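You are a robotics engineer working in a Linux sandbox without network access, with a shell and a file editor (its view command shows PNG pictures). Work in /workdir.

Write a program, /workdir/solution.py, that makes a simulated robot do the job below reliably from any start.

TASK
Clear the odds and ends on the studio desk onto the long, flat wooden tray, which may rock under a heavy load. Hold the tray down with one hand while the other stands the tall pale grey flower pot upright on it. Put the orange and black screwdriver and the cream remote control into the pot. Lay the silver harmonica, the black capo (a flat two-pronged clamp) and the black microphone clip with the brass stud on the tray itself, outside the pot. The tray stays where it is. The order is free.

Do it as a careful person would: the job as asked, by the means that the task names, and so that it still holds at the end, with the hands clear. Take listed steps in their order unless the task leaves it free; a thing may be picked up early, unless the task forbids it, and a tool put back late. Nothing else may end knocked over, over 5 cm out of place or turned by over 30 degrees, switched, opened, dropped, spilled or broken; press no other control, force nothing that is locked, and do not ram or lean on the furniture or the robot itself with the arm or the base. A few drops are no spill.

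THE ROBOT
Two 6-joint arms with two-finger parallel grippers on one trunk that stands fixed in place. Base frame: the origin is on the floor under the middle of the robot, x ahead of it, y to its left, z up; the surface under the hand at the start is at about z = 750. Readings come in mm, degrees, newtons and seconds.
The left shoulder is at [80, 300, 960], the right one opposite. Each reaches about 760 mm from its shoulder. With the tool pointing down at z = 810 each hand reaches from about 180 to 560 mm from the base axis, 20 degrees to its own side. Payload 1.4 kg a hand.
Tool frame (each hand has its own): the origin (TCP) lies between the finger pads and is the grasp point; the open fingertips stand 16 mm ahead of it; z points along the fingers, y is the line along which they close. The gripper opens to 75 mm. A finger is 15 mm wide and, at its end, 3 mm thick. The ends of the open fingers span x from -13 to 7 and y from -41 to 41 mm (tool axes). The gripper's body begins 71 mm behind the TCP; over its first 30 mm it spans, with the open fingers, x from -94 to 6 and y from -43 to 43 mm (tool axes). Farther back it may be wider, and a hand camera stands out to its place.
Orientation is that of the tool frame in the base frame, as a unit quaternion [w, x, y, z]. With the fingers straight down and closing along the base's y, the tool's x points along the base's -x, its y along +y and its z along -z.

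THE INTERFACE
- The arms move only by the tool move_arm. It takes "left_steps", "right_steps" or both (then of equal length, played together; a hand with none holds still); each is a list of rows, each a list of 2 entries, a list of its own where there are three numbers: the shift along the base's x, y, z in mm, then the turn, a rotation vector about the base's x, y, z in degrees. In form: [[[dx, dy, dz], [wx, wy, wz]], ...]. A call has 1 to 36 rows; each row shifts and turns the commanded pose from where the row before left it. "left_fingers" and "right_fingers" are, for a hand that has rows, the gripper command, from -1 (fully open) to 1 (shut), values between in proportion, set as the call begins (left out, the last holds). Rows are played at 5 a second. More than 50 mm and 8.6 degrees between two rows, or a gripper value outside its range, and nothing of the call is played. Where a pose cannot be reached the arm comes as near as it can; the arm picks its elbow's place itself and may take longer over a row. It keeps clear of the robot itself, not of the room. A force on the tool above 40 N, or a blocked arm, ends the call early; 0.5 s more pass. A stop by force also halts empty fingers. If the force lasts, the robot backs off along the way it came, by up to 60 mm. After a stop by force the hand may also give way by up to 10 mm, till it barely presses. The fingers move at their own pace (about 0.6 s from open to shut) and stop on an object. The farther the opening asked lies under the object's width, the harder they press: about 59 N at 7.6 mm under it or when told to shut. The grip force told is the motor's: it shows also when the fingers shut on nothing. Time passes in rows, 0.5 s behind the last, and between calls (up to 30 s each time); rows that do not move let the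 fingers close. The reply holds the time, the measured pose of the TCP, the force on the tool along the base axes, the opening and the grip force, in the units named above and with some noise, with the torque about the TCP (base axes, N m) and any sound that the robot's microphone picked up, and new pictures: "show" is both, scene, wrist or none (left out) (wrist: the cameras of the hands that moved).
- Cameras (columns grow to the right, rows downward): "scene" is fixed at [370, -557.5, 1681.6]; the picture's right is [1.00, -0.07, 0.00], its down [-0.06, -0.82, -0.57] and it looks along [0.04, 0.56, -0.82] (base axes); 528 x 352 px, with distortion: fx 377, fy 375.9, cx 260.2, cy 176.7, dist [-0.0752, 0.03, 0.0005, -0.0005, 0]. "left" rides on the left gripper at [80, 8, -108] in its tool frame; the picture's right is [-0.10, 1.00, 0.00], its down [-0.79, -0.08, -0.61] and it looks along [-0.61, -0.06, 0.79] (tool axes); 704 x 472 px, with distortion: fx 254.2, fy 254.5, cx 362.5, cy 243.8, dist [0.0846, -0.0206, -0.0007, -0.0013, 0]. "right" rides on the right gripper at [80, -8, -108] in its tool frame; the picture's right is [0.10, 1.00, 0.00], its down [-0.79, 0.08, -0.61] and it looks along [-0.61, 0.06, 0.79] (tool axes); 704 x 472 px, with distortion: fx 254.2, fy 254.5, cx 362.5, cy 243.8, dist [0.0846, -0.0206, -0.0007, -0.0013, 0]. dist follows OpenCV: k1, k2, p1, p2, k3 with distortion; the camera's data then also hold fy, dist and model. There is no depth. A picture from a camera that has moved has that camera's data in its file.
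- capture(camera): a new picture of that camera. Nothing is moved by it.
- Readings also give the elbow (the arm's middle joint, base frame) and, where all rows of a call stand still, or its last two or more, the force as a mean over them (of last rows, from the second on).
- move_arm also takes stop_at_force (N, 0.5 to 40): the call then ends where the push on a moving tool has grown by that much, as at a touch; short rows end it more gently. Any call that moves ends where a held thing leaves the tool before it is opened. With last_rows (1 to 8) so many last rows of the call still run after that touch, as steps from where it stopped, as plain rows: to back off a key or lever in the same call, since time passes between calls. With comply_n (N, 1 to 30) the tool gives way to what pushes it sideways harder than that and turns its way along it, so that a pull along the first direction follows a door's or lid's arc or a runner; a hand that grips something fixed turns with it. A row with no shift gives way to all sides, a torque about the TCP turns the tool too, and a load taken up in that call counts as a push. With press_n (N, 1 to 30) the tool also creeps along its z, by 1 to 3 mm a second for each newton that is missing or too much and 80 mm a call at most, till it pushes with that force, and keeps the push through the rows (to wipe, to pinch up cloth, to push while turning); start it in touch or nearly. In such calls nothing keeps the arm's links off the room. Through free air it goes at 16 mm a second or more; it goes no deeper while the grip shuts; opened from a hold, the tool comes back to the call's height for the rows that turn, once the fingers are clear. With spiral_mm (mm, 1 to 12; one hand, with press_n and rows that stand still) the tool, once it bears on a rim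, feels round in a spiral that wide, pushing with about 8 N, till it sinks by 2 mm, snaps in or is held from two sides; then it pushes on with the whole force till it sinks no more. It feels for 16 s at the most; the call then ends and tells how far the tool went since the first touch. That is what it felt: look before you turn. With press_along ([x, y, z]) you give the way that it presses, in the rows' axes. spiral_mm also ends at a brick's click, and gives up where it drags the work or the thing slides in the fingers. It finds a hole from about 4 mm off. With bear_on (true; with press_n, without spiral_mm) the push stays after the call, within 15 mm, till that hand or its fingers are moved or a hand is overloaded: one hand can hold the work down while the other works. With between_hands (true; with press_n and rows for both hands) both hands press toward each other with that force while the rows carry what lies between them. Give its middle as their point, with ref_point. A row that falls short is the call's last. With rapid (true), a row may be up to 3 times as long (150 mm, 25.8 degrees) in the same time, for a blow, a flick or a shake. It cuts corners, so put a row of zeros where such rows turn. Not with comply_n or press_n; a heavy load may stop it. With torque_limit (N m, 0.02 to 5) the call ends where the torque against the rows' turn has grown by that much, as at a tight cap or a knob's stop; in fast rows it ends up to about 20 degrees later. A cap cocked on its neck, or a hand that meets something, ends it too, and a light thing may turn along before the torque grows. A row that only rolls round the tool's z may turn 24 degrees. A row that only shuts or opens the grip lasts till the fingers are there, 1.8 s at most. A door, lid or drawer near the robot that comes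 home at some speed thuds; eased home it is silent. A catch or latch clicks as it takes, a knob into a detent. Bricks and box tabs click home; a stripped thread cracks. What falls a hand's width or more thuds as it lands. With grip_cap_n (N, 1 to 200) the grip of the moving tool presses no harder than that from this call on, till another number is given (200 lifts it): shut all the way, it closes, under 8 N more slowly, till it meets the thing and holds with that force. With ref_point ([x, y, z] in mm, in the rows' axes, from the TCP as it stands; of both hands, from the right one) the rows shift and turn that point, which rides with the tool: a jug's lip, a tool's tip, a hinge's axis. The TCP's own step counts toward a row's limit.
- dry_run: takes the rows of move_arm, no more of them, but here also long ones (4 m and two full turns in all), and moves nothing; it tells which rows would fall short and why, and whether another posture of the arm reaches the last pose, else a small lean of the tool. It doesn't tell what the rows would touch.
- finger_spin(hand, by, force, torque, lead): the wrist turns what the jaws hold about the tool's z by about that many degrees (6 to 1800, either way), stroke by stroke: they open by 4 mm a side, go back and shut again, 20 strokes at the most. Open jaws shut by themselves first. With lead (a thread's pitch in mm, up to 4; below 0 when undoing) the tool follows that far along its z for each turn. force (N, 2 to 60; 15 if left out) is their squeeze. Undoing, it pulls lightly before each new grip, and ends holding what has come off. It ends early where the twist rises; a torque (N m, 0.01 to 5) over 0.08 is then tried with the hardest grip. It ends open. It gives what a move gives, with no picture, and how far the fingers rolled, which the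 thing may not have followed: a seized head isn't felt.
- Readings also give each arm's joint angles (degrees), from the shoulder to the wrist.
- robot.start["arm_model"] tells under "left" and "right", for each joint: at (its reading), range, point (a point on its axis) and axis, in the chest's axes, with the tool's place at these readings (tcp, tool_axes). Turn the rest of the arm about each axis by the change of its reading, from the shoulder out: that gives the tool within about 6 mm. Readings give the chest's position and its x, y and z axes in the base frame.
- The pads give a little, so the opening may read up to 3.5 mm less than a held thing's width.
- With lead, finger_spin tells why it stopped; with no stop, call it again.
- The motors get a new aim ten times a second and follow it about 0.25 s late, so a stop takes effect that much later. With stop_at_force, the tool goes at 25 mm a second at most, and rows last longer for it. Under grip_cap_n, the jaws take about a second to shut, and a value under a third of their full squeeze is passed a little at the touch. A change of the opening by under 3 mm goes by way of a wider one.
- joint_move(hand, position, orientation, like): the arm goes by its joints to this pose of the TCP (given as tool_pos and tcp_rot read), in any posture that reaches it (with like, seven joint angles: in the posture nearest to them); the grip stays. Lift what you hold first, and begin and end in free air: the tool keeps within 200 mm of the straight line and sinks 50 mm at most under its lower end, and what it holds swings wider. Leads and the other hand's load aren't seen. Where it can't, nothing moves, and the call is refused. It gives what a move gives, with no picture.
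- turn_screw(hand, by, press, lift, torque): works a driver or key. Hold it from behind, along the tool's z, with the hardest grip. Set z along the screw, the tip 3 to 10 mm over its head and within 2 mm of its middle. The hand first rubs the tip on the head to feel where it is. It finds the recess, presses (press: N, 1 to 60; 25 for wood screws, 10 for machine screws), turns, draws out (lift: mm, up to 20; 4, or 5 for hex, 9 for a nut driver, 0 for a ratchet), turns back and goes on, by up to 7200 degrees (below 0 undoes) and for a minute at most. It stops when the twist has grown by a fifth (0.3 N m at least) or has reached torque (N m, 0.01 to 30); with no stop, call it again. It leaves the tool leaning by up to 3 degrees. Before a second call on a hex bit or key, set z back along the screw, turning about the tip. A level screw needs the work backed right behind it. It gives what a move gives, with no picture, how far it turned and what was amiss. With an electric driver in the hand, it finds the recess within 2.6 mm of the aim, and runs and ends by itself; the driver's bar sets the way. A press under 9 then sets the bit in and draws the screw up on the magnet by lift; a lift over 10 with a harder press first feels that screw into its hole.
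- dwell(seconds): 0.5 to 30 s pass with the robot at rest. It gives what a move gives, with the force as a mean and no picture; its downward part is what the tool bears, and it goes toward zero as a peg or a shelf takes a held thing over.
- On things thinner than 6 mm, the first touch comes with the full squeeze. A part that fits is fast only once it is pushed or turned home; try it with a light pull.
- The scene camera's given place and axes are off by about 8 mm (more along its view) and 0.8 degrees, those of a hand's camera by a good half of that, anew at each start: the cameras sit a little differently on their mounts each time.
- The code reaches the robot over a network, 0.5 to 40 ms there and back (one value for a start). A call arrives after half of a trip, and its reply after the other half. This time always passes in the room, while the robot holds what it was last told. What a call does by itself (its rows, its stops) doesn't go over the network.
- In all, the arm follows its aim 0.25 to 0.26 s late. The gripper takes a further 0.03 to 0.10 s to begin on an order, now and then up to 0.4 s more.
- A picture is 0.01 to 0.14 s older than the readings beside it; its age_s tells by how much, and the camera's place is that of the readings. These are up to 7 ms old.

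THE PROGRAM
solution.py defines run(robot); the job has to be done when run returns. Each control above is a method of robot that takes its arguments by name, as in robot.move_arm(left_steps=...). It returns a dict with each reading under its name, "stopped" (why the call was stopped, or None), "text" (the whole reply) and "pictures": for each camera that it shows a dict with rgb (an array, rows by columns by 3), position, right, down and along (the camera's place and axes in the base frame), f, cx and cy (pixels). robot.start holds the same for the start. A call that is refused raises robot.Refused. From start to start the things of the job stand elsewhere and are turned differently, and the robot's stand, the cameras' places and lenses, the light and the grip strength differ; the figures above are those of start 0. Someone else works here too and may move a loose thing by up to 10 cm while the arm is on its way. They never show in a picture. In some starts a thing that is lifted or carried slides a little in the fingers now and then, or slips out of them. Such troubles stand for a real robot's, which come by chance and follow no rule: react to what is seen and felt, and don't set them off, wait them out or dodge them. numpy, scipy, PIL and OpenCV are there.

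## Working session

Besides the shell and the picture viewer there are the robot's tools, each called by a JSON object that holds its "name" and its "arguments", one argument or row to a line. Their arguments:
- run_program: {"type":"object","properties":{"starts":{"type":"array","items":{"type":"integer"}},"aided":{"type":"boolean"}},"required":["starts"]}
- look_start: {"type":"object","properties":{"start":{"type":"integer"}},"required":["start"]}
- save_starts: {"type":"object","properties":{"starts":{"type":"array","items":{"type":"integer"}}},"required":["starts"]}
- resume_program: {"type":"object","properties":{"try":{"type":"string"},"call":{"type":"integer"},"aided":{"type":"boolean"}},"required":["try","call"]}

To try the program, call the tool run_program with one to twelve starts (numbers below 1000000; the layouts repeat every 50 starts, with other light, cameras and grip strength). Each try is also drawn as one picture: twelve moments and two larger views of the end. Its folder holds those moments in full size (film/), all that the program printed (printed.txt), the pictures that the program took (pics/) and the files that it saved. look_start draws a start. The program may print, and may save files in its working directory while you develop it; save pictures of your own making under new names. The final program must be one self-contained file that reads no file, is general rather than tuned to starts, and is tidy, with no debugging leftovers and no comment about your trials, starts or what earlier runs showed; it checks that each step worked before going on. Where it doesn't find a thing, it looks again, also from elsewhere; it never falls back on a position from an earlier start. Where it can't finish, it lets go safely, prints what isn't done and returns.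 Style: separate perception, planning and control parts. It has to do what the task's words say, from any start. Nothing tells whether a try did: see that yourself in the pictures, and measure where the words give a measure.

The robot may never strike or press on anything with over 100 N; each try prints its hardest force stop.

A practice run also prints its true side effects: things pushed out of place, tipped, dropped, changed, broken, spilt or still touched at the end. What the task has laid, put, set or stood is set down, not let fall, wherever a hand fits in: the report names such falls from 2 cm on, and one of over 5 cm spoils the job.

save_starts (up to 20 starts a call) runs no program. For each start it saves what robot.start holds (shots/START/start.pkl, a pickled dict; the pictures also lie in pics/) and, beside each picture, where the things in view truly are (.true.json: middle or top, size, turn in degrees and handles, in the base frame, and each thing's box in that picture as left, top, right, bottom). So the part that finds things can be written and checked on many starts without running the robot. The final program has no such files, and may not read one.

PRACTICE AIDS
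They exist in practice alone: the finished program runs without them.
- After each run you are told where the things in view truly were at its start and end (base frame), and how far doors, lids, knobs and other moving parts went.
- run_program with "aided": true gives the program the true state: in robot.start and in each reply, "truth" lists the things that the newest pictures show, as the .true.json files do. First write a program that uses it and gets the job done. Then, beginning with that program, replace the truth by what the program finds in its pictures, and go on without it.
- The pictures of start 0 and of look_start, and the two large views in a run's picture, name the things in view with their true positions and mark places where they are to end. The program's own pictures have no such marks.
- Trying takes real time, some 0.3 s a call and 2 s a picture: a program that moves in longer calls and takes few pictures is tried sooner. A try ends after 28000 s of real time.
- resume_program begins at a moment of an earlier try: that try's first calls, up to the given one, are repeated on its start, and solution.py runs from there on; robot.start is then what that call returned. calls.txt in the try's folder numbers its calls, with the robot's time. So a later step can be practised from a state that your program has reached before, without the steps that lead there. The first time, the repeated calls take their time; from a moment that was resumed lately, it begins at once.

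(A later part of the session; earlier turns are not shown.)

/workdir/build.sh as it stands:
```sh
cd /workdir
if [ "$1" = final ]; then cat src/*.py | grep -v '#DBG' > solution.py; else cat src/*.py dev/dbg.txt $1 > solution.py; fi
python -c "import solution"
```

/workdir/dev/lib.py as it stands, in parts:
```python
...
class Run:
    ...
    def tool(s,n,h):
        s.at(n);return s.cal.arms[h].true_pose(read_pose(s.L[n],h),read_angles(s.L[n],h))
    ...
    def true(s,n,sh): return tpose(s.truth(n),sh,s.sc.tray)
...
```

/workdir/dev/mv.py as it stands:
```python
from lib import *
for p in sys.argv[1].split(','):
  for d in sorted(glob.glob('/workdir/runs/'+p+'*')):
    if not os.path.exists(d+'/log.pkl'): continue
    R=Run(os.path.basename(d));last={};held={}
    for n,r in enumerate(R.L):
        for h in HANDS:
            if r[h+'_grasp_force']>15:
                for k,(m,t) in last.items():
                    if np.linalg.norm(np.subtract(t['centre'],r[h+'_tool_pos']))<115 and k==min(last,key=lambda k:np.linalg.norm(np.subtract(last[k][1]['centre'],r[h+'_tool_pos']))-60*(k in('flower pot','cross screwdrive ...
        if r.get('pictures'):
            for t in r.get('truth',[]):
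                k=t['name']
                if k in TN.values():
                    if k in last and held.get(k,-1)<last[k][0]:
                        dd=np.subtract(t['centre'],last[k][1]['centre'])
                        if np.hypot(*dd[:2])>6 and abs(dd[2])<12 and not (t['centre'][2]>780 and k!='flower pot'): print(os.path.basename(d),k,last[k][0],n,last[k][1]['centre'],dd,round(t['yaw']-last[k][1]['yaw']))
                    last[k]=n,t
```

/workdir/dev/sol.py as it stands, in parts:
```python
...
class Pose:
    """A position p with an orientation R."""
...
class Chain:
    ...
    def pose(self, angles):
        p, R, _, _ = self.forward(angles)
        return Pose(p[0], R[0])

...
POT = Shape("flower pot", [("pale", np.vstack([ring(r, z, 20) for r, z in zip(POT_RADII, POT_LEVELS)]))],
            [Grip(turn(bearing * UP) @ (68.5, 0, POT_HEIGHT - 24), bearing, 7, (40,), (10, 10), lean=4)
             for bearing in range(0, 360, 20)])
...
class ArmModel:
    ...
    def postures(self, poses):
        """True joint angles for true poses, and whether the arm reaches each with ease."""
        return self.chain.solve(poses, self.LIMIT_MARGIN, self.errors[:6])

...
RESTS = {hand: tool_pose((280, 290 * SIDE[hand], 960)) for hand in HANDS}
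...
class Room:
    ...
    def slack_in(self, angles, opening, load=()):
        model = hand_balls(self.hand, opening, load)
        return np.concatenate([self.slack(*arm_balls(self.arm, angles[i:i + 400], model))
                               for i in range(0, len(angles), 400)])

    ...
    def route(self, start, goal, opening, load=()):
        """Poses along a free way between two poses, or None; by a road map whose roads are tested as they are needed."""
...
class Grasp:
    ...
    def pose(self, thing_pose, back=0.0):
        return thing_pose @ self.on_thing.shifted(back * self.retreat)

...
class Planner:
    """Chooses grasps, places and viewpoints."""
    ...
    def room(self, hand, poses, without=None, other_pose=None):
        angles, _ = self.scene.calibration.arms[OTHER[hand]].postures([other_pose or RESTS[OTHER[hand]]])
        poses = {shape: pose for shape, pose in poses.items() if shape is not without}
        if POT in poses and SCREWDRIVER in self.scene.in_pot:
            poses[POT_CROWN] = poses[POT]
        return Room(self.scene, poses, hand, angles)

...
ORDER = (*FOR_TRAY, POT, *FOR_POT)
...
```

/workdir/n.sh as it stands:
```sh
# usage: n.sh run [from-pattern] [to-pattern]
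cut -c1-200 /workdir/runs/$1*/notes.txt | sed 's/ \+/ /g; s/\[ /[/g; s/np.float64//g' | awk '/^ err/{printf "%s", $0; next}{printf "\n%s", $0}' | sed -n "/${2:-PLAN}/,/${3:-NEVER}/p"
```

```bash
cd /workdir && sh n.sh 019_start17 "#92 " "#131 " | cut -c1-190
```

```text
 #92 t212 l n3 [446.5 139.3 827.1] F [-0.6, 1.6, -1.6] w 16.0 0.1  err [0.3 -0.5 -0.4] 0.3
 #93 t215 l n14 [282.1 290.7 966.3] F [5.9, -0.8, 0.8] w 16.0 0.1  err [2.1 0.7 6.3] 0.9
 #94 t217 l n5 {'fingers': -1.0} [280.6 290.6 965.5] F [1.95, -0.44, 0.31] w 74.5 0.1 
 #95 t225 r n50 [357.9 -47.7 989.6] F [3.0, 1.9, -0.3] w 36.7 0.0 
 #96 t228 r n50 [403.6 -62.8 994.2] F [0.7, -0.1, -0.3] w 36.7 0.2  err [0.2 0.8 -0.2] 0.5
 #97 t230 r n5 {'fingers': -1.0} [403.4 -63.2 994.1] F [3.46, 2.08, 1.08] w 75.2 0.1 
 #98 t231 r n1 [403.3 -63.5 993.9] F [3.57, 2.05, 1.12] w 75.2 0.2 pic 
 #99 t232 l n1 [280.5 290.5 965.6] F [1.52, -0.33, -0.14] w 74.5 0.1 pic 
 #100 t233 r n1 [403.3 -63.6 993.9] F [3.04, 1.79, 1.17] w 75.2 0.1 pic 
 seen flower pot [413.1 -32.4 762. ] 0 q0.80 off [0.9 0.4 4. ] 85 tilt 0 @ 100
 #101 t235 l n1 [280.4 290.5 965.6] F [1.36, 0.04, 0.05] w 74.5 0.0 pic 
 #102 t236 r n1 [403.3 -63.7 993.9] F [3.31, 1.79, 1.04] w 75.2 0.1 pic 
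PLAN remote control c5.5 right grip0 op54 [331.1 -408.7 766.2] z [0.17, 0.47, -0.87] -> [37. 49. 94.] [443.1 -32.4 891.5] [0.71, 0.0, -0.71]
 #103 t238 r n5 {'fingers': -0.44} [402.6 -64.4 993.5] F [-0.44, 0.18, -0.81] w 53.7 0.0 
NO ROUTE
 #104 t247 r n4 [404.8 -62.7 1024. ] F [-7.0, -2.6, -3.6] w 53.7 0.1  err [2.2 1.7 0.6] 0.2
NO ROUTE
 #105 t255 r n4 [404.9 -63.9 1054.3] F [-5.1, -1.0, -3.6] w 53.7 0.1  err [0.1 -1.3 0.2] 0.2
NO ROUTE
 #106 t261 r n4 [404.9 -63.6 1068.3] F [-4.3, -1.7, -3.3] w 53.7 0.1  err [0. 0.3 -16. ] 0.2
TROUBLE there is no free way for the right hand
 #107 t265 r n17 [278.7 -287.5 963.3] F [3.4, 1.6, 0.8] w 53.7 0.1  err [-1.3 2.5 3.3] 0.8
 #108 t266 r n5 {'fingers': -1.0} [278.6 -287.7 963.2] F [3.38, 1.16, 1.19] w 75.0 0.1 
 #109 t267 l n1 [280.2 290.6 965.7] F [1.09, -0.38, 0.19] w 74.5 0.1 pic 
 #110 t269 r n1 [278.5 -287.8 963.2] F [2.64, 0.87, 1.09] w 75.0 0.0 pic 
PLAN remote control c5.5 right grip0 op54 [331.1 -408.7 766.2] z [0.17, 0.47, -0.87] -> [37. 49. 94.] [443.1 -32.4 891.5] [0.71, 0.0, -0.71]
 #111 t271 r n5 {'fingers': -0.44} [278.2 -287.9 963.2] F [3.08, 1.04, 1.15] w 53.9 0.0 
 #112 t278 r n27 [330.6 -409. 819.3] F [-3.15, 2.75, 1.48] w 53.9 0.1 pic  err [-0.5 -0.3 -1.9] 0.2
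 #113 t279 l n1 [280.2 290.6 965.8] F [0.47, -0.46, 0.01] w 74.5 0.0 pic 
 fits [(array([345., -307.]), -107, 0.72), (array([428., -329.]), 107, 0.2), (array([455., -362.]), 1, 0.26), (array([511., -358.]), -180, 0.17)]
 seen remote control [344.9 -307.2 750. ] -107 q0.72 off [-2. -10.6 0. ] -1 tilt 0 @ 113
PLAN remote control c5.6 right grip1 op54 [331.7 -350.3 766.2] z [0.15, 0.48, -0.87] -> [37. 49. 94.] [443.1 -32.4 891.5] [0.71, 0.0, -0.71]
 #114 t283 r n4 [333.9 -351.7 822.3] F [2.12, -3.44, -1.85] w 53.9 0.0 pic  err [2.2 -1.5 1.1] 0.4
 #115 t285 l n1 [280.2 290.6 965.8] F [0.71, -0.05, 0.09] w 74.5 0.0 pic 
 seen remote control [348.6 -296.8 750. ] -107 q1.00 off [1.8 -0.1 0. ] -1 tilt 0 @ 115
PLAN remote control c5.8 right grip1 op54 [335.4 -339.8 766.2] z [0.15, 0.48, -0.87] -> [37. 49. 94.] [443.1 -32.4 891.5] [0.71, 0.0, -0.71]
 #116 t288 r n1 [328.6 -360.3 821.4] F [-2.17, 3.96, 1.48] w 53.9 0.1 pic  err [0.1 2. 0.2] 0.5
 #117 t289 l n1 [280.2 290.6 965.8] F [0.73, 0.16, -0.21] w 74.5 0.0 pic 
 seen remote control [348.2 -295.2 750. ] -107 q1.00 off [1.4 1.4 0. ] -1 tilt 0 @ 117
 #118 t291 r n3 [329.4 -355.8 805.2] F [-0.3, -0.9, 1.86] w 53.9 0.1 pic  err [-0.6 -1.1 -1. ] 0.4
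 seen remote control [347.9 -294.5 750. ] -107 q0.99 off [1. 2.1 0. ] -1 tilt 0 @ 118
 #119 t293 r n3 [330.5 -348.6 792.4] F [-0.1, -0.7, 2.5] w 53.9 0.0  err [-0.9 -0.4 0.1] 0.5
 #120 t294 r n4 [333.9 -341.8 777.8] F [-0.7, -1.4, 2.4] w 53.9 0.0  err [0.7 0.6 -0.4] 0.1
 #121 t295 r n4 [335.4 -337.4 766.3] F [-0.4, -3.8, 3.6] w 54.1 0.0  err [0.6 -0.3 1. ] 0.2
 #122 t297 r n5 {'fingers': 1.0} [332.9 -334.8 766.5] F [-0.88, -2.32, 3.2] w 33.2 51.3 
 #123 t299 r n8 [331.2 -359.4 812.5] F [2.2, -1.4, -3.4] w 33.2 51.3  err [2.4 -2.7 -0.8] 1.3
 #124 t300 r n1 [331.2 -359.4 812.6] F [0.66, 0.57, -2.59] w 33.2 51.0 pic 
 peek true-model [-1.7 1.7 -1. ] yaw 1 tilt 2 1 foot 793.0 796 @ 124
 #125 t309 r n60 [333.1 -405. 901.6] F [2.5, -4.8, 0.2] w 33.2 51.0 
 #126 t315 r n60 [442.6 -31.7 1074.9] F [-4.2, -4.5, -4.4] w 33.1 50.8  err [-0.5 0.7 -4.6] 1.3
 #127 t316 l n1 [279.9 290.8 966.1] F [0.44, -0.29, -0.08] w 74.5 0.1 pic 
 #128 t319 r n12 [442. -31.3 944.8] F [0.3, 1.4, 3.4] w 33.1 50.8  err [-1.1 1.1 3.2] 0.5
 #129 t322 r n7 {'t_force': 7.0} [441.4 -35.8 887.4] F [-1.8, -0.8, -0.4] w 33.1 50.7 stopped in row 7 (right hand): the force on the tool changed by as much as was asked; the commanded pose
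 #130 t323 r n1 [441.6 -35.9 887.4] F [-2.35, -1.49, -0.62] w 33.1 50.1 pic 
 peek true-model [-4.1 0.5 -5. ] yaw -1 tilt 77 75 foot 781.0 787 @ 130
 #131 t325 r n5 {'fingers': -0.21} [442.3 -35.3 887.7] F [-0.73, -0.05, -0.16] w 46.1 0.0 
```

View /workdir/runs/019_start17/film.png

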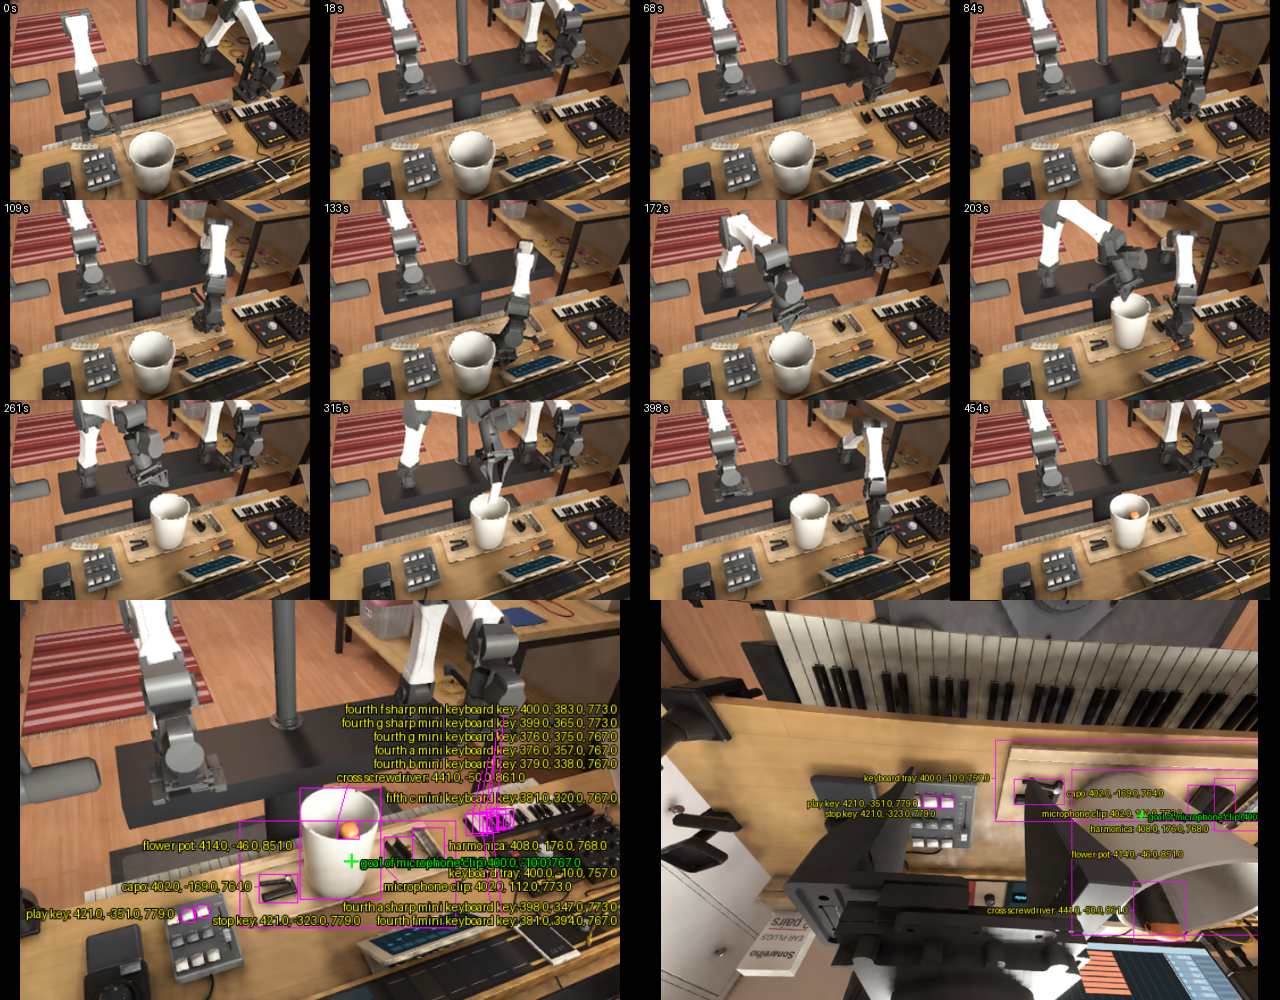

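```bash
cd /workdir && cat > dev/rt.py <<'E'
from lib import *
R=Run('019_start17');sc=R.sc;sc.poses={s:R.true(103,s) for s in ORDER};sc.poses[POT]=Pose(sc.poses[POT].p);pl=Planner(sc)
a,b=R.tool(103,'right'),R.tool(112,'right');room=pl.room('right',sc.poses)
print(room.arm.postures([a,b,RESTS['right']]),room.slack_in(room.arm.postures([a,b,RESTS['right']])[0],54))
t=time.time();r=room.route(a,b,54);print(r and len(r),time.time()-t)
if r: print(np.array([p.p for p in r[::4]]).round(), room.slack_in(room.arm.postures(r)[0],54).round())
E
python dev/rt.py; python - <<'E'
from dev.ed import sub
sub('d','''        between = [self.arm.chain.pose(q) for q in np.linspace(*ends, 4)]
''','''        between = [self.arm.chain.pose(q) for q in np.linspace(*ends, 4)] + [RESTS[self.hand]]
''')
E
python dev/rt.py
```

```text
(array([[ 24.23,  18.85,  83.37,  67.59,  78.74, 105.2 ],
       [-44.29,  30.39, 117.13,  45.64,  62.72,  63.04],
       [  2.15,  -1.44, 110.57,  70.87,  90.  ,   2.16]]), array([ True,  True,  True])) [30.64 30.5  56.78]
None 6.069380283355713
(array([[ 24.23,  18.85,  83.37,  67.59,  78.74, 105.2 ],
       [-44.29,  30.39, 117.13,  45.64,  62.72,  63.04],
       [  2.15,  -1.44, 110.57,  70.87,  90.  ,   2.16]]), array([ True,  True,  True])) [30.64 30.5  56.78]
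29 2.055838108062744
[[ 393.  -79.  996.]
 [ 346. -133.  996.]
 [ 310. -209.  984.]
 [ 262. -266.  971.]
 [ 210. -290.  960.]
 [ 262. -331.  931.]
 [ 303. -373.  884.]
 [ 331. -409.  819.]] [30. 34. 39. 40. 44. 51. 67. 83. 61. 42. 27. 18. 16. 21. 30. 44. 60. 48. 37. 29. 25. 24. 24. 19. 14. 14. 15. 22. 31.]
```

```bash
cd /workdir && sh build.sh && rm -rf runs/00[1-9]_*
```

```text
(no output)
```

{"name": "run_program", "arguments": {
  "starts": [19,20,22,23],
  "aided": true
}}

```text
start 19: the program ran to its end; ended at 384 s after 160 calls; force stops 0; side effects: none; picture: runs/020_start19/film.png
truly, at the start (base frame, mm): capo middle [524.0, -48.0, 756.0], turned -90.0 degrees; keyboard tray middle [400.0, -10.0, 757.0], turned -90.0 degrees; flower pot middle [570.0, -170.0, 843.0], turned -90.0 degrees; cross screwdriver middle [530.0, 100.0, 765.0], turned -90.0 degrees; remote control middle [326.0, -368.0, 755.0], turned 179.0 degrees; harmonica middle [335.0, 269.0, 760.0], turned -90.0 degrees; microphone clip middle [485.0, 250.0, 765.0], turned 94.0 degrees; stop key middle [421.0, -323.0, 779.0], slid to -0.0 (shut 0.0, open 3.0); play key middle [421.0, -351.0, 779.0], slid to -0.0 (shut 0.0, open 3.0); fifth c mini keyboard key middle [381.0, 320.0, 767.0], turned to -0.0 degrees (shut 0.0, open 3.0); fourth a sharp mini keyboard key middle [398.0, 347.0, 773.0], turned to -0.0 degrees (shut 0.0, open 3.0); fourth b mini keyboard key middle [379.0, 338.0, 767.0], turned to -0.0 degrees (shut 0.0, open 3.0); fourth g sharp mini keyboard key middle [399.0, 365.0, 773.0], turned to -0.0 degrees (shut 0.0, open 3.0); solo key middle [472.0, -323.0, 779.0], slid to -0.0 (shut 0.0, open 3.0); record key middle [421.0, -379.0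, 779.0], slid to -0.0 (shut 0.0, open 3.0); fourth a mini keyboard key middle [376.0, 357.0, 767.0], turned to -0.0 degrees (shut 0.0, open 3.0)
truly, at the end (base frame, mm): capo middle [401.0, -172.0, 764.0], turned -90.0 degrees; keyboard tray middle [400.0, -10.0, 757.0], turned -90.0 degrees; flower pot middle [408.0, -40.0, 851.0], turned -85.0 degrees; cross screwdriver middle [423.0, -29.0, 858.0], turned 154.0 degrees; harmonica middle [409.0, 170.0, 768.0], turned -2.0 degrees; microphone clip middle [399.0, 100.0, 773.0], turned 97.0 degrees; fifth c mini keyboard key middle [381.0, 320.0, 767.0], turned to -0.0 degrees (shut 0.0, open 3.0); fourth b mini keyboard key middle [379.0, 338.0, 767.0], turned to -0.0 degrees (shut 0.0, open 3.0); fourth a mini keyboard key middle [376.0, 357.0, 767.0], turned to -0.0 degrees (shut 0.0, open 3.0); fourth a sharp mini keyboard key middle [398.0, 347.0, 773.0], turned to -0.0 degrees (shut 0.0, open 3.0); stop key middle [421.0, -323.0, 779.0], slid to -0.0 (shut 0.0, open 3.0); fourth g mini keyboard key middle [376.0, 375.0, 767.0], turned to -0.0 degrees (shut 0.0, open 3.0); fourth g sharp mini keyboard key middle [399.0, 365.0, 773.0], turned to -0.0 degrees (shut 0.0, open 3.0); play key middle [421.0, -351.0, 779.0], slid to -0.0 (shut 0.0, open 3.0); fourth f sharp mini keyboard key middle [400.0, 383.0, 773.0], turned to -0.0 degrees (shut 0.0, open 3.0); fourth f mini keyboard key middle [381.0, 394.0, 767.0], turned to -0.0 degrees (shut 0.0, open 3.0)
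truly, parts that move: stop key slides from 0 (shut) to 3 (open) mm: -0 at the start, -0 to -0 on the way, -0 at the end; play key slides from 0 (shut) to 3 (open) mm: -0 at the start, -0 to -0 on the way, -0 at the end; fifth c mini keyboard key turns from 0 (shut) to 3 (open) degrees: -0 at the start, -0 to -0 on the way, -0 at the end; fourth a sharp mini keyboard key turns from 0 (shut) to 3 (open) degrees: -0 at the start, -0 to -0 on the way, -0 at the end; fourth b mini keyboard key turns from 0 (shut) to 3 (open) degrees: -0 at the start, -0 to -0 on the way, -0 at the end; fourth g sharp mini keyboard key turns from 0 (shut) to 3 (open) degrees: -0 at the start, -0 to -0 on the way, -0 at the end; solo key slides from 0 (shut) to 3 (open) mm: -0 at the start, -0 to -0 on the way, -0 at the end; record key slides from 0 (shut) to 3 (open) mm: -0 at the start, -0 to -0 on the way, -0 at the end
Everything is on the tray.

start 20: the program ran to its end; ended at 369 s after 152 calls; force stops 0; side effects: none; picture: runs/020_start20/film.png
truly, at the start (base frame, mm): capo middle [574.0, 2.0, 756.0], turned -90.0 degrees; keyboard tray middle [450.0, 40.0, 757.0], turned -90.0 degrees; flower pot middle [631.0, -123.0, 843.0], turned -91.0 degrees; cross screwdriver middle [580.0, 150.0, 765.0], turned -90.0 degrees; remote control middle [380.0, -314.0, 755.0], turned 153.0 degrees; harmonica middle [385.0, 319.0, 760.0], turned -90.0 degrees; microphone clip middle [482.0, 304.0, 765.0], turned -83.0 degrees; play key middle [471.0, -301.0, 779.0], slid to -0.0 (shut 0.0, open 3.0); stop key middle [471.0, -273.0, 779.0], slid to -0.0 (shut 0.0, open 3.0); record key middle [471.0, -329.0, 779.0], slid to -0.0 (shut 0.0, open 3.0);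 fifth c mini keyboard key middle [431.0, 370.0, 767.0], turned to -0.0 degrees (shut 0.0, open 3.0); fourth b mini keyboard key middle [429.0, 388.0, 767.0], turned to -0.0 degrees (shut 0.0, open 3.0); fourth a sharp mini keyboard key middle [448.0, 397.0, 773.0], turned to -0.0 degrees (shut 0.0, open 3.0); fourth a mini keyboard key middle [426.0, 407.0, 767.0], turned to -0.0 degrees (shut 0.0, open 3.0); arm key middle [522.0, -301.0, 779.0], slid to -0.0 (shut 0.0, open 3.0); solo key middle [522.0, -273.0, 779.0], slid to -0.0 (shut 0.0, open 3.0)
truly, at the end (base frame, mm): capo middle [450.0, -118.0, 764.0], turned -104.0 degrees; keyboard tray middle [450.0, 40.0, 757.0], turned -90.0 degrees; flower pot middle [460.0, -1.0, 851.0], turned -97.0 degrees; cross screwdriver middle [480.0, 2.0, 862.0], turned -176.0 degrees; harmonica middle [460.0, 220.0, 768.0], turned 0.0 degrees; microphone clip middle [461.0, 150.0, 773.0], turned -85.0 degrees; fifth c mini keyboard key middle [431.0, 370.0, 767.0], turned to -0.0 degrees (shut 0.0, open 3.0); fourth b mini keyboard key middle [429.0, 388.0, 767.0], turned to -0.0 degrees (shut 0.0, open 3.0); play key middle [471.0, -301.0, 779.0], slid to -0.0 (shut 0.0, open 3.0); stop key middle [471.0, -273.0, 779.0], slid to -0.0 (shut 0.0, open 3.0); record key middle [471.0, -329.0, 779.0], slid to -0.0 (shut 0.0, open 3.0); fourth a mini keyboard key middle [426.0, 407.0, 767.0], turned to -0.0 degrees (shut 0.0, open 3.0); fourth a sharp mini keyboard key middle [449.0, 397.0, 773.0], turned to -0.0 degrees (shut 0.0, open 3.0); boom microphone middle [410.0, -472.0, 1114.0], turned to -0.0 degrees (shut -15.0, open 30.0); fourth g mini keyboard key middle [427.0, 425.0, 767.0], turned to -0.0 degrees (shut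 0.0, open 3.0); fourth g sharp mini keyboard key middle [449.0, 415.0, 773.0], turned to -0.0 degrees (shut 0.0, open 3.0)
truly, parts that move: play key slides from 0 (shut) to 3 (open) mm: -0 at the start, -0 to -0 on the way, -0 at the end; stop key slides from 0 (shut) to 3 (open) mm: -0 at the start, -0 to -0 on the way, -0 at the end; record key slides from 0 (shut) to 3 (open) mm: -0 at the start, -0 to -0 on the way, -0 at the end; fifth c mini keyboard key turns from 0 (shut) to 3 (open) degrees: -0 at the start, -0 to -0 on the way, -0 at the end; fourth b mini keyboard key turns from 0 (shut) to 3 (open) degrees: -0 at the start, -0 to -0 on the way, -0 at the end; fourth a sharp mini keyboard key turns from 0 (shut) to 3 (open) degrees: -0 at the start, -0 to -0 on the way, -0 at the end; fourth a mini keyboard key turns from 0 (shut) to 3 (open) degrees: -0 at the start, -0 to -0 on the way, -0 at the end; arm key slides from 0 (shut) to 3 (open) mm: -0 at the start, -0 to -0 on the way, -0 at the end
Everything is on the tray.

start 22: the program ran to its end; ended at 357 s after 154 calls; force stops 0; side effects: none; picture: runs/020_start22/film.png
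truly, at the start (base frame, mm): capo middle [574.0, 2.0, 756.0], turned -90.0 degrees; keyboard tray middle [450.0, 40.0, 757.0], turned -90.0 degrees; flower pot middle [620.0, -120.0, 843.0], turned -90.0 degrees; cross screwdriver middle [581.0, 198.0, 765.0], turned -89.0 degrees; remote control middle [402.0, -268.0, 755.0], turned 179.0 degrees; harmonica middle [385.0, 319.0, 760.0], turned -90.0 degrees; microphone clip middle [450.0, 306.0, 765.0], turned -102.0 degrees; play key middle [471.0, -301.0, 779.0], slid to -0.0 (shut 0.0, open 3.0); stop key middle [471.0, -273.0, 779.0], slid to -0.0 (shut 0.0, open 3.0); record key middle [471.0, -329.0, 779.0], slid to -0.0 (shut 0.0, open 3.0); fifth c mini keyboard key middle [431.0, 370.0, 767.0], turned to -0.0 degrees (shut 0.0, open 3.0); fourth b mini keyboard key middle [429.0, 388.0, 767.0], turned to -0.0 degrees (shut 0.0, open 3.0); fourth a sharp mini keyboard key middle [448.0, 397.0, 773.0], turned to -0.0 degrees (shut 0.0, open 3.0); arm key middle [522.0, -301.0, 779.0], slid to -0.0 (shut 0.0, open 3.0); fourth a mini keyboard key middle [426.0, 407.0, 767.0], turned to -0.0 degrees (shut 0.0, open 3.0); solo key middle [522.0, -273.0, 779.0], slid to -0.0 (shut 0.0, open 3.0)
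truly, at the end (base frame, mm): capo middle [444.0, -116.0, 764.0], turned -102.0 degrees; keyboard tray middle [450.0, 40.0, 757.0], turned -90.0 degrees; flower pot middle [463.0, 26.0, 851.0], turned -89.0 degrees; cross screwdriver middle [466.0, 19.0, 861.0], turned -157.0 degrees; harmonica middle [459.0, 219.0, 768.0], turned -2.0 degrees; microphone clip middle [450.0, 151.0, 773.0], turned -88.0 degrees; stop key middle [471.0, -273.0, 779.0], slid to -0.0 (shut 0.0, open 3.0); play key middle [471.0, -301.0, 779.0], slid to -0.0 (shut 0.0, open 3.0); fifth c mini keyboard key middle [431.0, 370.0, 767.0], turned to -0.0 degrees (shut 0.0, open 3.0); record key middle [471.0, -329.0, 779.0], slid to -0.0 (shut 0.0, open 3.0); fourth b mini keyboard key middle [429.0, 388.0, 767.0], turned to -0.0 degrees (shut 0.0, open 3.0); fourth a mini keyboard key middle [426.0, 407.0, 767.0], turned to -0.0 degrees (shut 0.0, open 3.0); boom microphone middle [410.0, -472.0, 1113.0], turned to -0.0 degrees (shut -15.0, open 30.0); fourth a sharp mini keyboard key middle [449.0, 397.0, 773.0], turned to -0.0 degrees (shut 0.0, open 3.0); fourth g mini keyboard key middle [427.0, 425.0, 767.0], turned to -0.0 degrees (shut 0.0, open 3.0); fourth g sharp mini keyboard key middle [449.0, 415.0, 773.0], turned to -0.0 degrees (shut 0.0, open 3.0)
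truly, parts that move: play key slides from 0 (shut) to 3 (open) mm: -0 at the start, -0 to -0 on the way, -0 at the end; stop key slides from 0 (shut) to 3 (open) mm: -0 at the start, -0 to -0 on the way, -0 at the end; record key slides from 0 (shut) to 3 (open) mm: -0 at the start, -0 to -0 on the way, -0 at the end; fifth c mini keyboard key turns from 0 (shut) to 3 (open) degrees: -0 at the start, -0 to -0 on the way, -0 at the end; fourth b mini keyboard key turns from 0 (shut) to 3 (open) degrees: -0 at the start, -0 to -0 on the way, -0 at the end; fourth a sharp mini keyboard key turns from 0 (shut) to 3 (open) degrees: -0 at the start, -0 to -0 on the way, -0 at the end; arm key slides from 0 (shut) to 3 (open) mm: -0 at the start, -0 to -0 on the way, -0 at the end; fourth a mini keyboard key turns from 0 (shut) to 3 (open) degrees: -0 at the start, -0 to -0 on the way, -0 at the end
Everything is on the tray.

start 23: the program ran to its end; ended at 511 s after 218 calls; force stops 0; side effects: none; picture: runs/020_start23/film.png
truly, at the start (base frame, mm): capo middle [574.0, 2.0, 756.0], turned -90.0 degrees; keyboard tray middle [443.0, 38.0, 757.0], turned -88.0 degrees; flower pot middle [620.0, -120.0, 843.0], turned -90.0 degrees; cross screwdriver middle [580.0, 150.0, 765.0], turned -90.0 degrees; remote control middle [370.0, -260.0, 755.0], turned -179.0 degrees; harmonica middle [393.0, 315.0, 760.0], turned 13.0 degrees; microphone clip middle [500.0, 302.0, 765.0], turned -90.0 degrees; play key middle [471.0, -301.0, 779.0], slid to -0.0 (shut 0.0, open 3.0); stop key middle [471.0, -273.0, 779.0], slid to -0.0 (shut 0.0, open 3.0); record key middle [471.0, -329.0, 779.0], slid to -0.0 (shut 0.0, open 3.0); fifth c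 mini keyboard key middle [431.0, 370.0, 767.0], turned to -0.0 degrees (shut 0.0, open 3.0); fourth b mini keyboard key middle [429.0, 388.0, 767.0], turned to -0.0 degrees (shut 0.0, open 3.0); fourth a sharp mini keyboard key middle [448.0, 397.0, 773.0], turned to -0.0 degrees (shut 0.0, open 3.0); fourth a mini keyboard key middle [426.0, 407.0, 767.0], turned to -0.0 degrees (shut 0.0, open 3.0); arm key middle [522.0, -301.0, 779.0], slid to -0.0 (shut 0.0, open 3.0); solo key middle [522.0, -273.0, 779.0], slid to -0.0 (shut 0.0, open 3.0)
truly, at the end (base frame, mm): capo middle [447.0, -124.0, 764.0], turned -101.0 degrees; keyboard tray middle [443.0, 38.0, 757.0], turned -88.0 degrees; flower pot middle [456.0, -6.0, 851.0], turned -94.0 degrees; cross screwdriver middle [456.0, -3.0, 861.0], turned -179.0 degrees; harmonica middle [440.0, 218.0, 768.0], turned -2.0 degrees; microphone clip middle [438.0, 147.0, 773.0], turned -91.0 degrees; stop key middle [471.0, -273.0, 779.0], slid to -0.0 (shut 0.0, open 3.0); play key middle [471.0, -301.0, 779.0], slid to -0.0 (shut 0.0, open 3.0); fifth c mini keyboard key middle [431.0, 370.0, 767.0], turned to -0.0 degrees (shut 0.0, open 3.0); record key middle [471.0, -329.0, 779.0], slid to -0.0 (shut 0.0, open 3.0); fourth b mini keyboard key middle [429.0, 388.0, 767.0], turned to -0.0 degrees (shut 0.0, open 3.0); fourth a mini keyboard key middle [426.0, 407.0, 767.0], turned to -0.0 degrees (shut 0.0, open 3.0); fourth a sharp mini keyboard key middle [448.0, 397.0, 773.0], turned to -0.0 degrees (shut 0.0, open 3.0); fourth g mini keyboard key middle [426.0, 425.0, 767.0], turned to -0.0 degrees (shut 0.0, open 3.0); boom microphone middle [410.0, -472.0, 1113.0], turned to -0.0 degrees (shut -15.0,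 open 30.0); fourth g sharp mini keyboard key middle [449.0, 415.0, 773.0], turned to -0.0 degrees (shut 0.0, open 3.0)
truly, parts that move: play key slides from 0 (shut) to 3 (open) mm: -0 at the start, -0 to -0 on the way, -0 at the end; stop key slides from 0 (shut) to 3 (open) mm: -0 at the start, -0 to -0 on the way, -0 at the end; record key slides from 0 (shut) to 3 (open) mm: -0 at the start, -0 to -0 on the way, -0 at the end; fifth c mini keyboard key turns from 0 (shut) to 3 (open) degrees: -0 at the start, -0 to -0 on the way, -0 at the end; fourth b mini keyboard key turns from 0 (shut) to 3 (open) degrees: -0 at the start, -0 to -0 on the way, -0 at the end; fourth a sharp mini keyboard key turns from 0 (shut) to 3 (open) degrees: -0 at the start, -0 to -0 on the way, -0 at the end; fourth a mini keyboard key turns from 0 (shut) to 3 (open) degrees: -0 at the start, -0 to -0 on the way, -0 at the end; arm key slides from 0 (shut) to 3 (open) mm: -0 at the start, -0 to -0 on the way, -0 at the end
Trouble: something was moved as the hand reached for the harmonica.
Trouble: the harmonica does not stay in one place.
Trouble: something was moved as the hand reached for the harmonica.
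Trouble: the fingers closed to 0 mm on the capo, not to 44.
Everything is on the tray.
```

```bash
cd /workdir && sh s.sh 020; python dev/mv.py 020
```

```text
== 020_start19
 flow:.59(26,18) scre:.65 remo:.84 harm:.69 capo:.67 micr:.66 <pot place 30.0 45 [0, 5, 1]>
 harm c3.9 l0/48 z[.0 .0 -1.0] ->[-180 11 8.] harm:.83 harm:.84 harm:.78(5,2)
 micr c4.9 l0/70 z[.18 -.06 -.98] ->[-110 -1 8.] micr:.75 micr:.70 micr:.76
 capo c7.8 l1/62 z[.08 -.5 -.86] ->[160 -1 8.] capo:.98 capo:.99 capo:.77(-1,-4) <pot place 30.0 40 [0, 6, 1]>
 flow c.0 r10/40 z[.07 .02 -1.0] ->[30 24 8.] flow:.72 flow:.87
 flow c.0 r11/40 z[.05 .04 -1.0] ->[30 24 8.] flow:.85 flow:.86(1,-4) PK[-8,8,-3]t0 PK[-8,6,0]t0 flow:.77(4,1)
 remo c6.2 r0/54 z[-.01 -.34 -.94] ->[29 25 88.] remo:.98 remo:.96 <inpot 0.0000 0.0790>
 scre c.9 l0/54 z[-.0 -.17 -.98] ->[29 40 122.] scre:.94 scre:.95 <#142 touch> <#143 touch> <#144 touch> PK[-7,0,-2]t-2 <inpot 0.0745 0.1633> flow:.84 harm:.94 micr:.91(-4,-0) capo:.82
== 020_start20
 flow:.75 scre:.69 remo:.83 harm:.65 capo:.71 micr:.71 <pot place 30.0 45 [1, 5, 2]>
 harm c3.5 l0/48 z[.0 .0 -1.0] ->[-180 11 8.] harm:.91 harm:.89 harm:.84
 micr c5.3 l1/73 z[.0 .0 -1.0] ->[-110 11 8.] micr:.95 micr:.93 micr:.83
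 capo c7.0 l1/62 z[.08 -.34 -.94] ->[160 -1 8.] capo:.93 capo:.94 capo:.86 <pot place 30.0 32 [1, 5, 2]>
 flow c1.3 r8/40 z[.27 .59 -.76] ->[30 24 8.] flow:.77 flow:.73 PK[-4,-7,-2]t-1 PK[-5,-6,-1]t0 flow:.80
 remo c5.0 r0/54 z[.24 .44 -.87] ->[40 46 94.] remo:.03 remo:.02 <inpot 0.0000 0.0768>
 scre c2.6 l0/54 z[.09 -.0 -1.0] ->[39 33 127.] scre:.91 scre:.91 <inpot 0.0285 0.1443> flow:.85 harm:.92 micr:.90 capo:.83
== 020_start22
 flow:.74 scre:.72 remo:.79 harm:.62(5,1) capo:.76 micr:.75 <pot place 30.0 72 [1, 12, 2]> <pot place 10.0 60 [1, 9, 2]>
 harm c5.7 l0/48 z[.07 -.18 -.98] ->[-180 11 8.] harm:.88 harm:.87 PK[-2,2,1]t5 PK[-4,-1,2]t4 harm:.85
 micr c5.1 l0/70 z[-.17 .04 -.98] ->[-110 -1 8.] micr:.97 micr:.96 micr:.94
 capo c6.0 l1/62 z[.07 -.34 -.94] ->[160 -1 8.] capo:.95 capo:.94 capo:.89 <pot place 30.0 33 [1, 12, 2]> <pot place 10.0 35 [1, 9, 2]>
 flow c.8 r12/40 z[.46 -.2 -.86] ->[10 24 8.] flow:.80(5,-0) flow:.80 flow:.92
 remo c8.9 r0/43 z[-.01 -.34 -.94] ->[8 25 88.] remo:.97 remo:.97 <inpot 0.0000 0.0705>
 scre c2.3 l0/54 z[.09 -.0 -1.0] ->[13 36 127.] scre:.96 scre:.97 PK[-6,-2,0]t-1 <inpot 0.0843 0.1351> flow:.82 harm:.86 micr:.89 capo:.86
== 020_start23
 flow:.75 scre:.74 remo:.89 harm:.84 capo:.77 micr:.72 <pot place 30.0 51 [1, 10, 1]>
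 harm c3.4 l0/48 z[.17 .03 -.98] ->[-180 11 8.] harm:.68(11,4)
 harm c3.7 l0/48 z[.16 .12 -.98] ->[-180 11 8.] harm:.78(6,3) harm:.66(21,4) <TROUBLE something was moved as the hand reached for the harmonica>
 harm c3.6 l0/48 z[.16 .11 -.98] ->[-180 11 8.] harm:.68(5,3)
 harm c3.7 l0/48 z[.34 .06 -.94] ->[-180 11 8.] harm:.55(23,3)
 harm c3.2 l0/48 z[.16 .1 -.98] ->[-180 11 8.] harm:.71(5,3)
 harm c3.7 l0/48 z[.34 .06 -.94] ->[-180 11 8.] harm:.56(23,4)
 harm c3.4 l0/48 z[.17 .02 -.98] ->[-180 11 8.] harm:.72(4,3) <TROUBLE the harmonica does not stay in one place>
 harm c3.6 l0/48 z[.34 .06 -.94] ->[-180 11 8.] harm:.56(22,4)
 harm c3.4 l0/48 z[.17 .02 -.98] ->[-180 11 8.] harm:.73
 harm c3.4 l0/48 z[.15 .12 -.98] ->[-180 11 8.] harm:.76(6,2) harm:.66(24,4) <TROUBLE something was moved as the hand reached for the harmonica>
 harm c3.4 l0/48 z[.17 .02 -.98] ->[-180 11 8.] harm:.75
 harm c3.5 l0/48 z[.17 .03 -.98] ->[-180 11 8.] harm:.74(7,3) harm:.71(8,4) PK[-10,-3,1]t1 PK[-10,0,2]t0 harm:.88
 micr c5.2 l1/73 z[.0 .0 -1.0] ->[-110 -1 8.] micr:.97 micr:.95 micr:.85
 capo c8.9 l1/62 z[.07 -.5 -.86] ->[160 -1 8.] capo:.99 capo:.00(-0,-4) <TROUBLE the fingers closed to 0 mm on the capo, not to 44>
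 capo c9.8 l3/24 z[.12 -.21 -.97] ->[160 -1 8.] capo:.92
 capo c9.1 l3/24 z[.03 -.35 -.94] ->[160 -1 8.] capo:.90 capo:.93 PK[0,0,-2]t4 PK[-1,0,-2]t5 capo:.93 <pot place 30.0 35 [1, 10, 1]>
 flow c.7 r8/40 z[.23 .45 -.86] ->[30 24 8.] flow:.82 flow:.77(2,4) flow:.77(4,0)
 remo c1.2 r0/54 z[-.0 -.17 -.98] ->[44 21 9.] remo:.04 remo:.03 <inpot 0.0000 0.0682>
 scre c1.0 l0/54 z[-.01 -.17 -.98] ->[44 43 122.] scre:.97 scre:.98 <#200 touch> <#201 touch> PK[-12,0,-1]t-6 <inpot 0.0796 0.1281> flow:.74(6,-3) harm:.90 micr:.94 capo:.86(-2,4)
020_start19 flower pot 4 5 [570.0, -170.0, 843.0] [-25. -18.   0.] -1
020_start22 capo 60 63 [450.0, -119.0, 764.0] [-6.  3.  0.] 2
```

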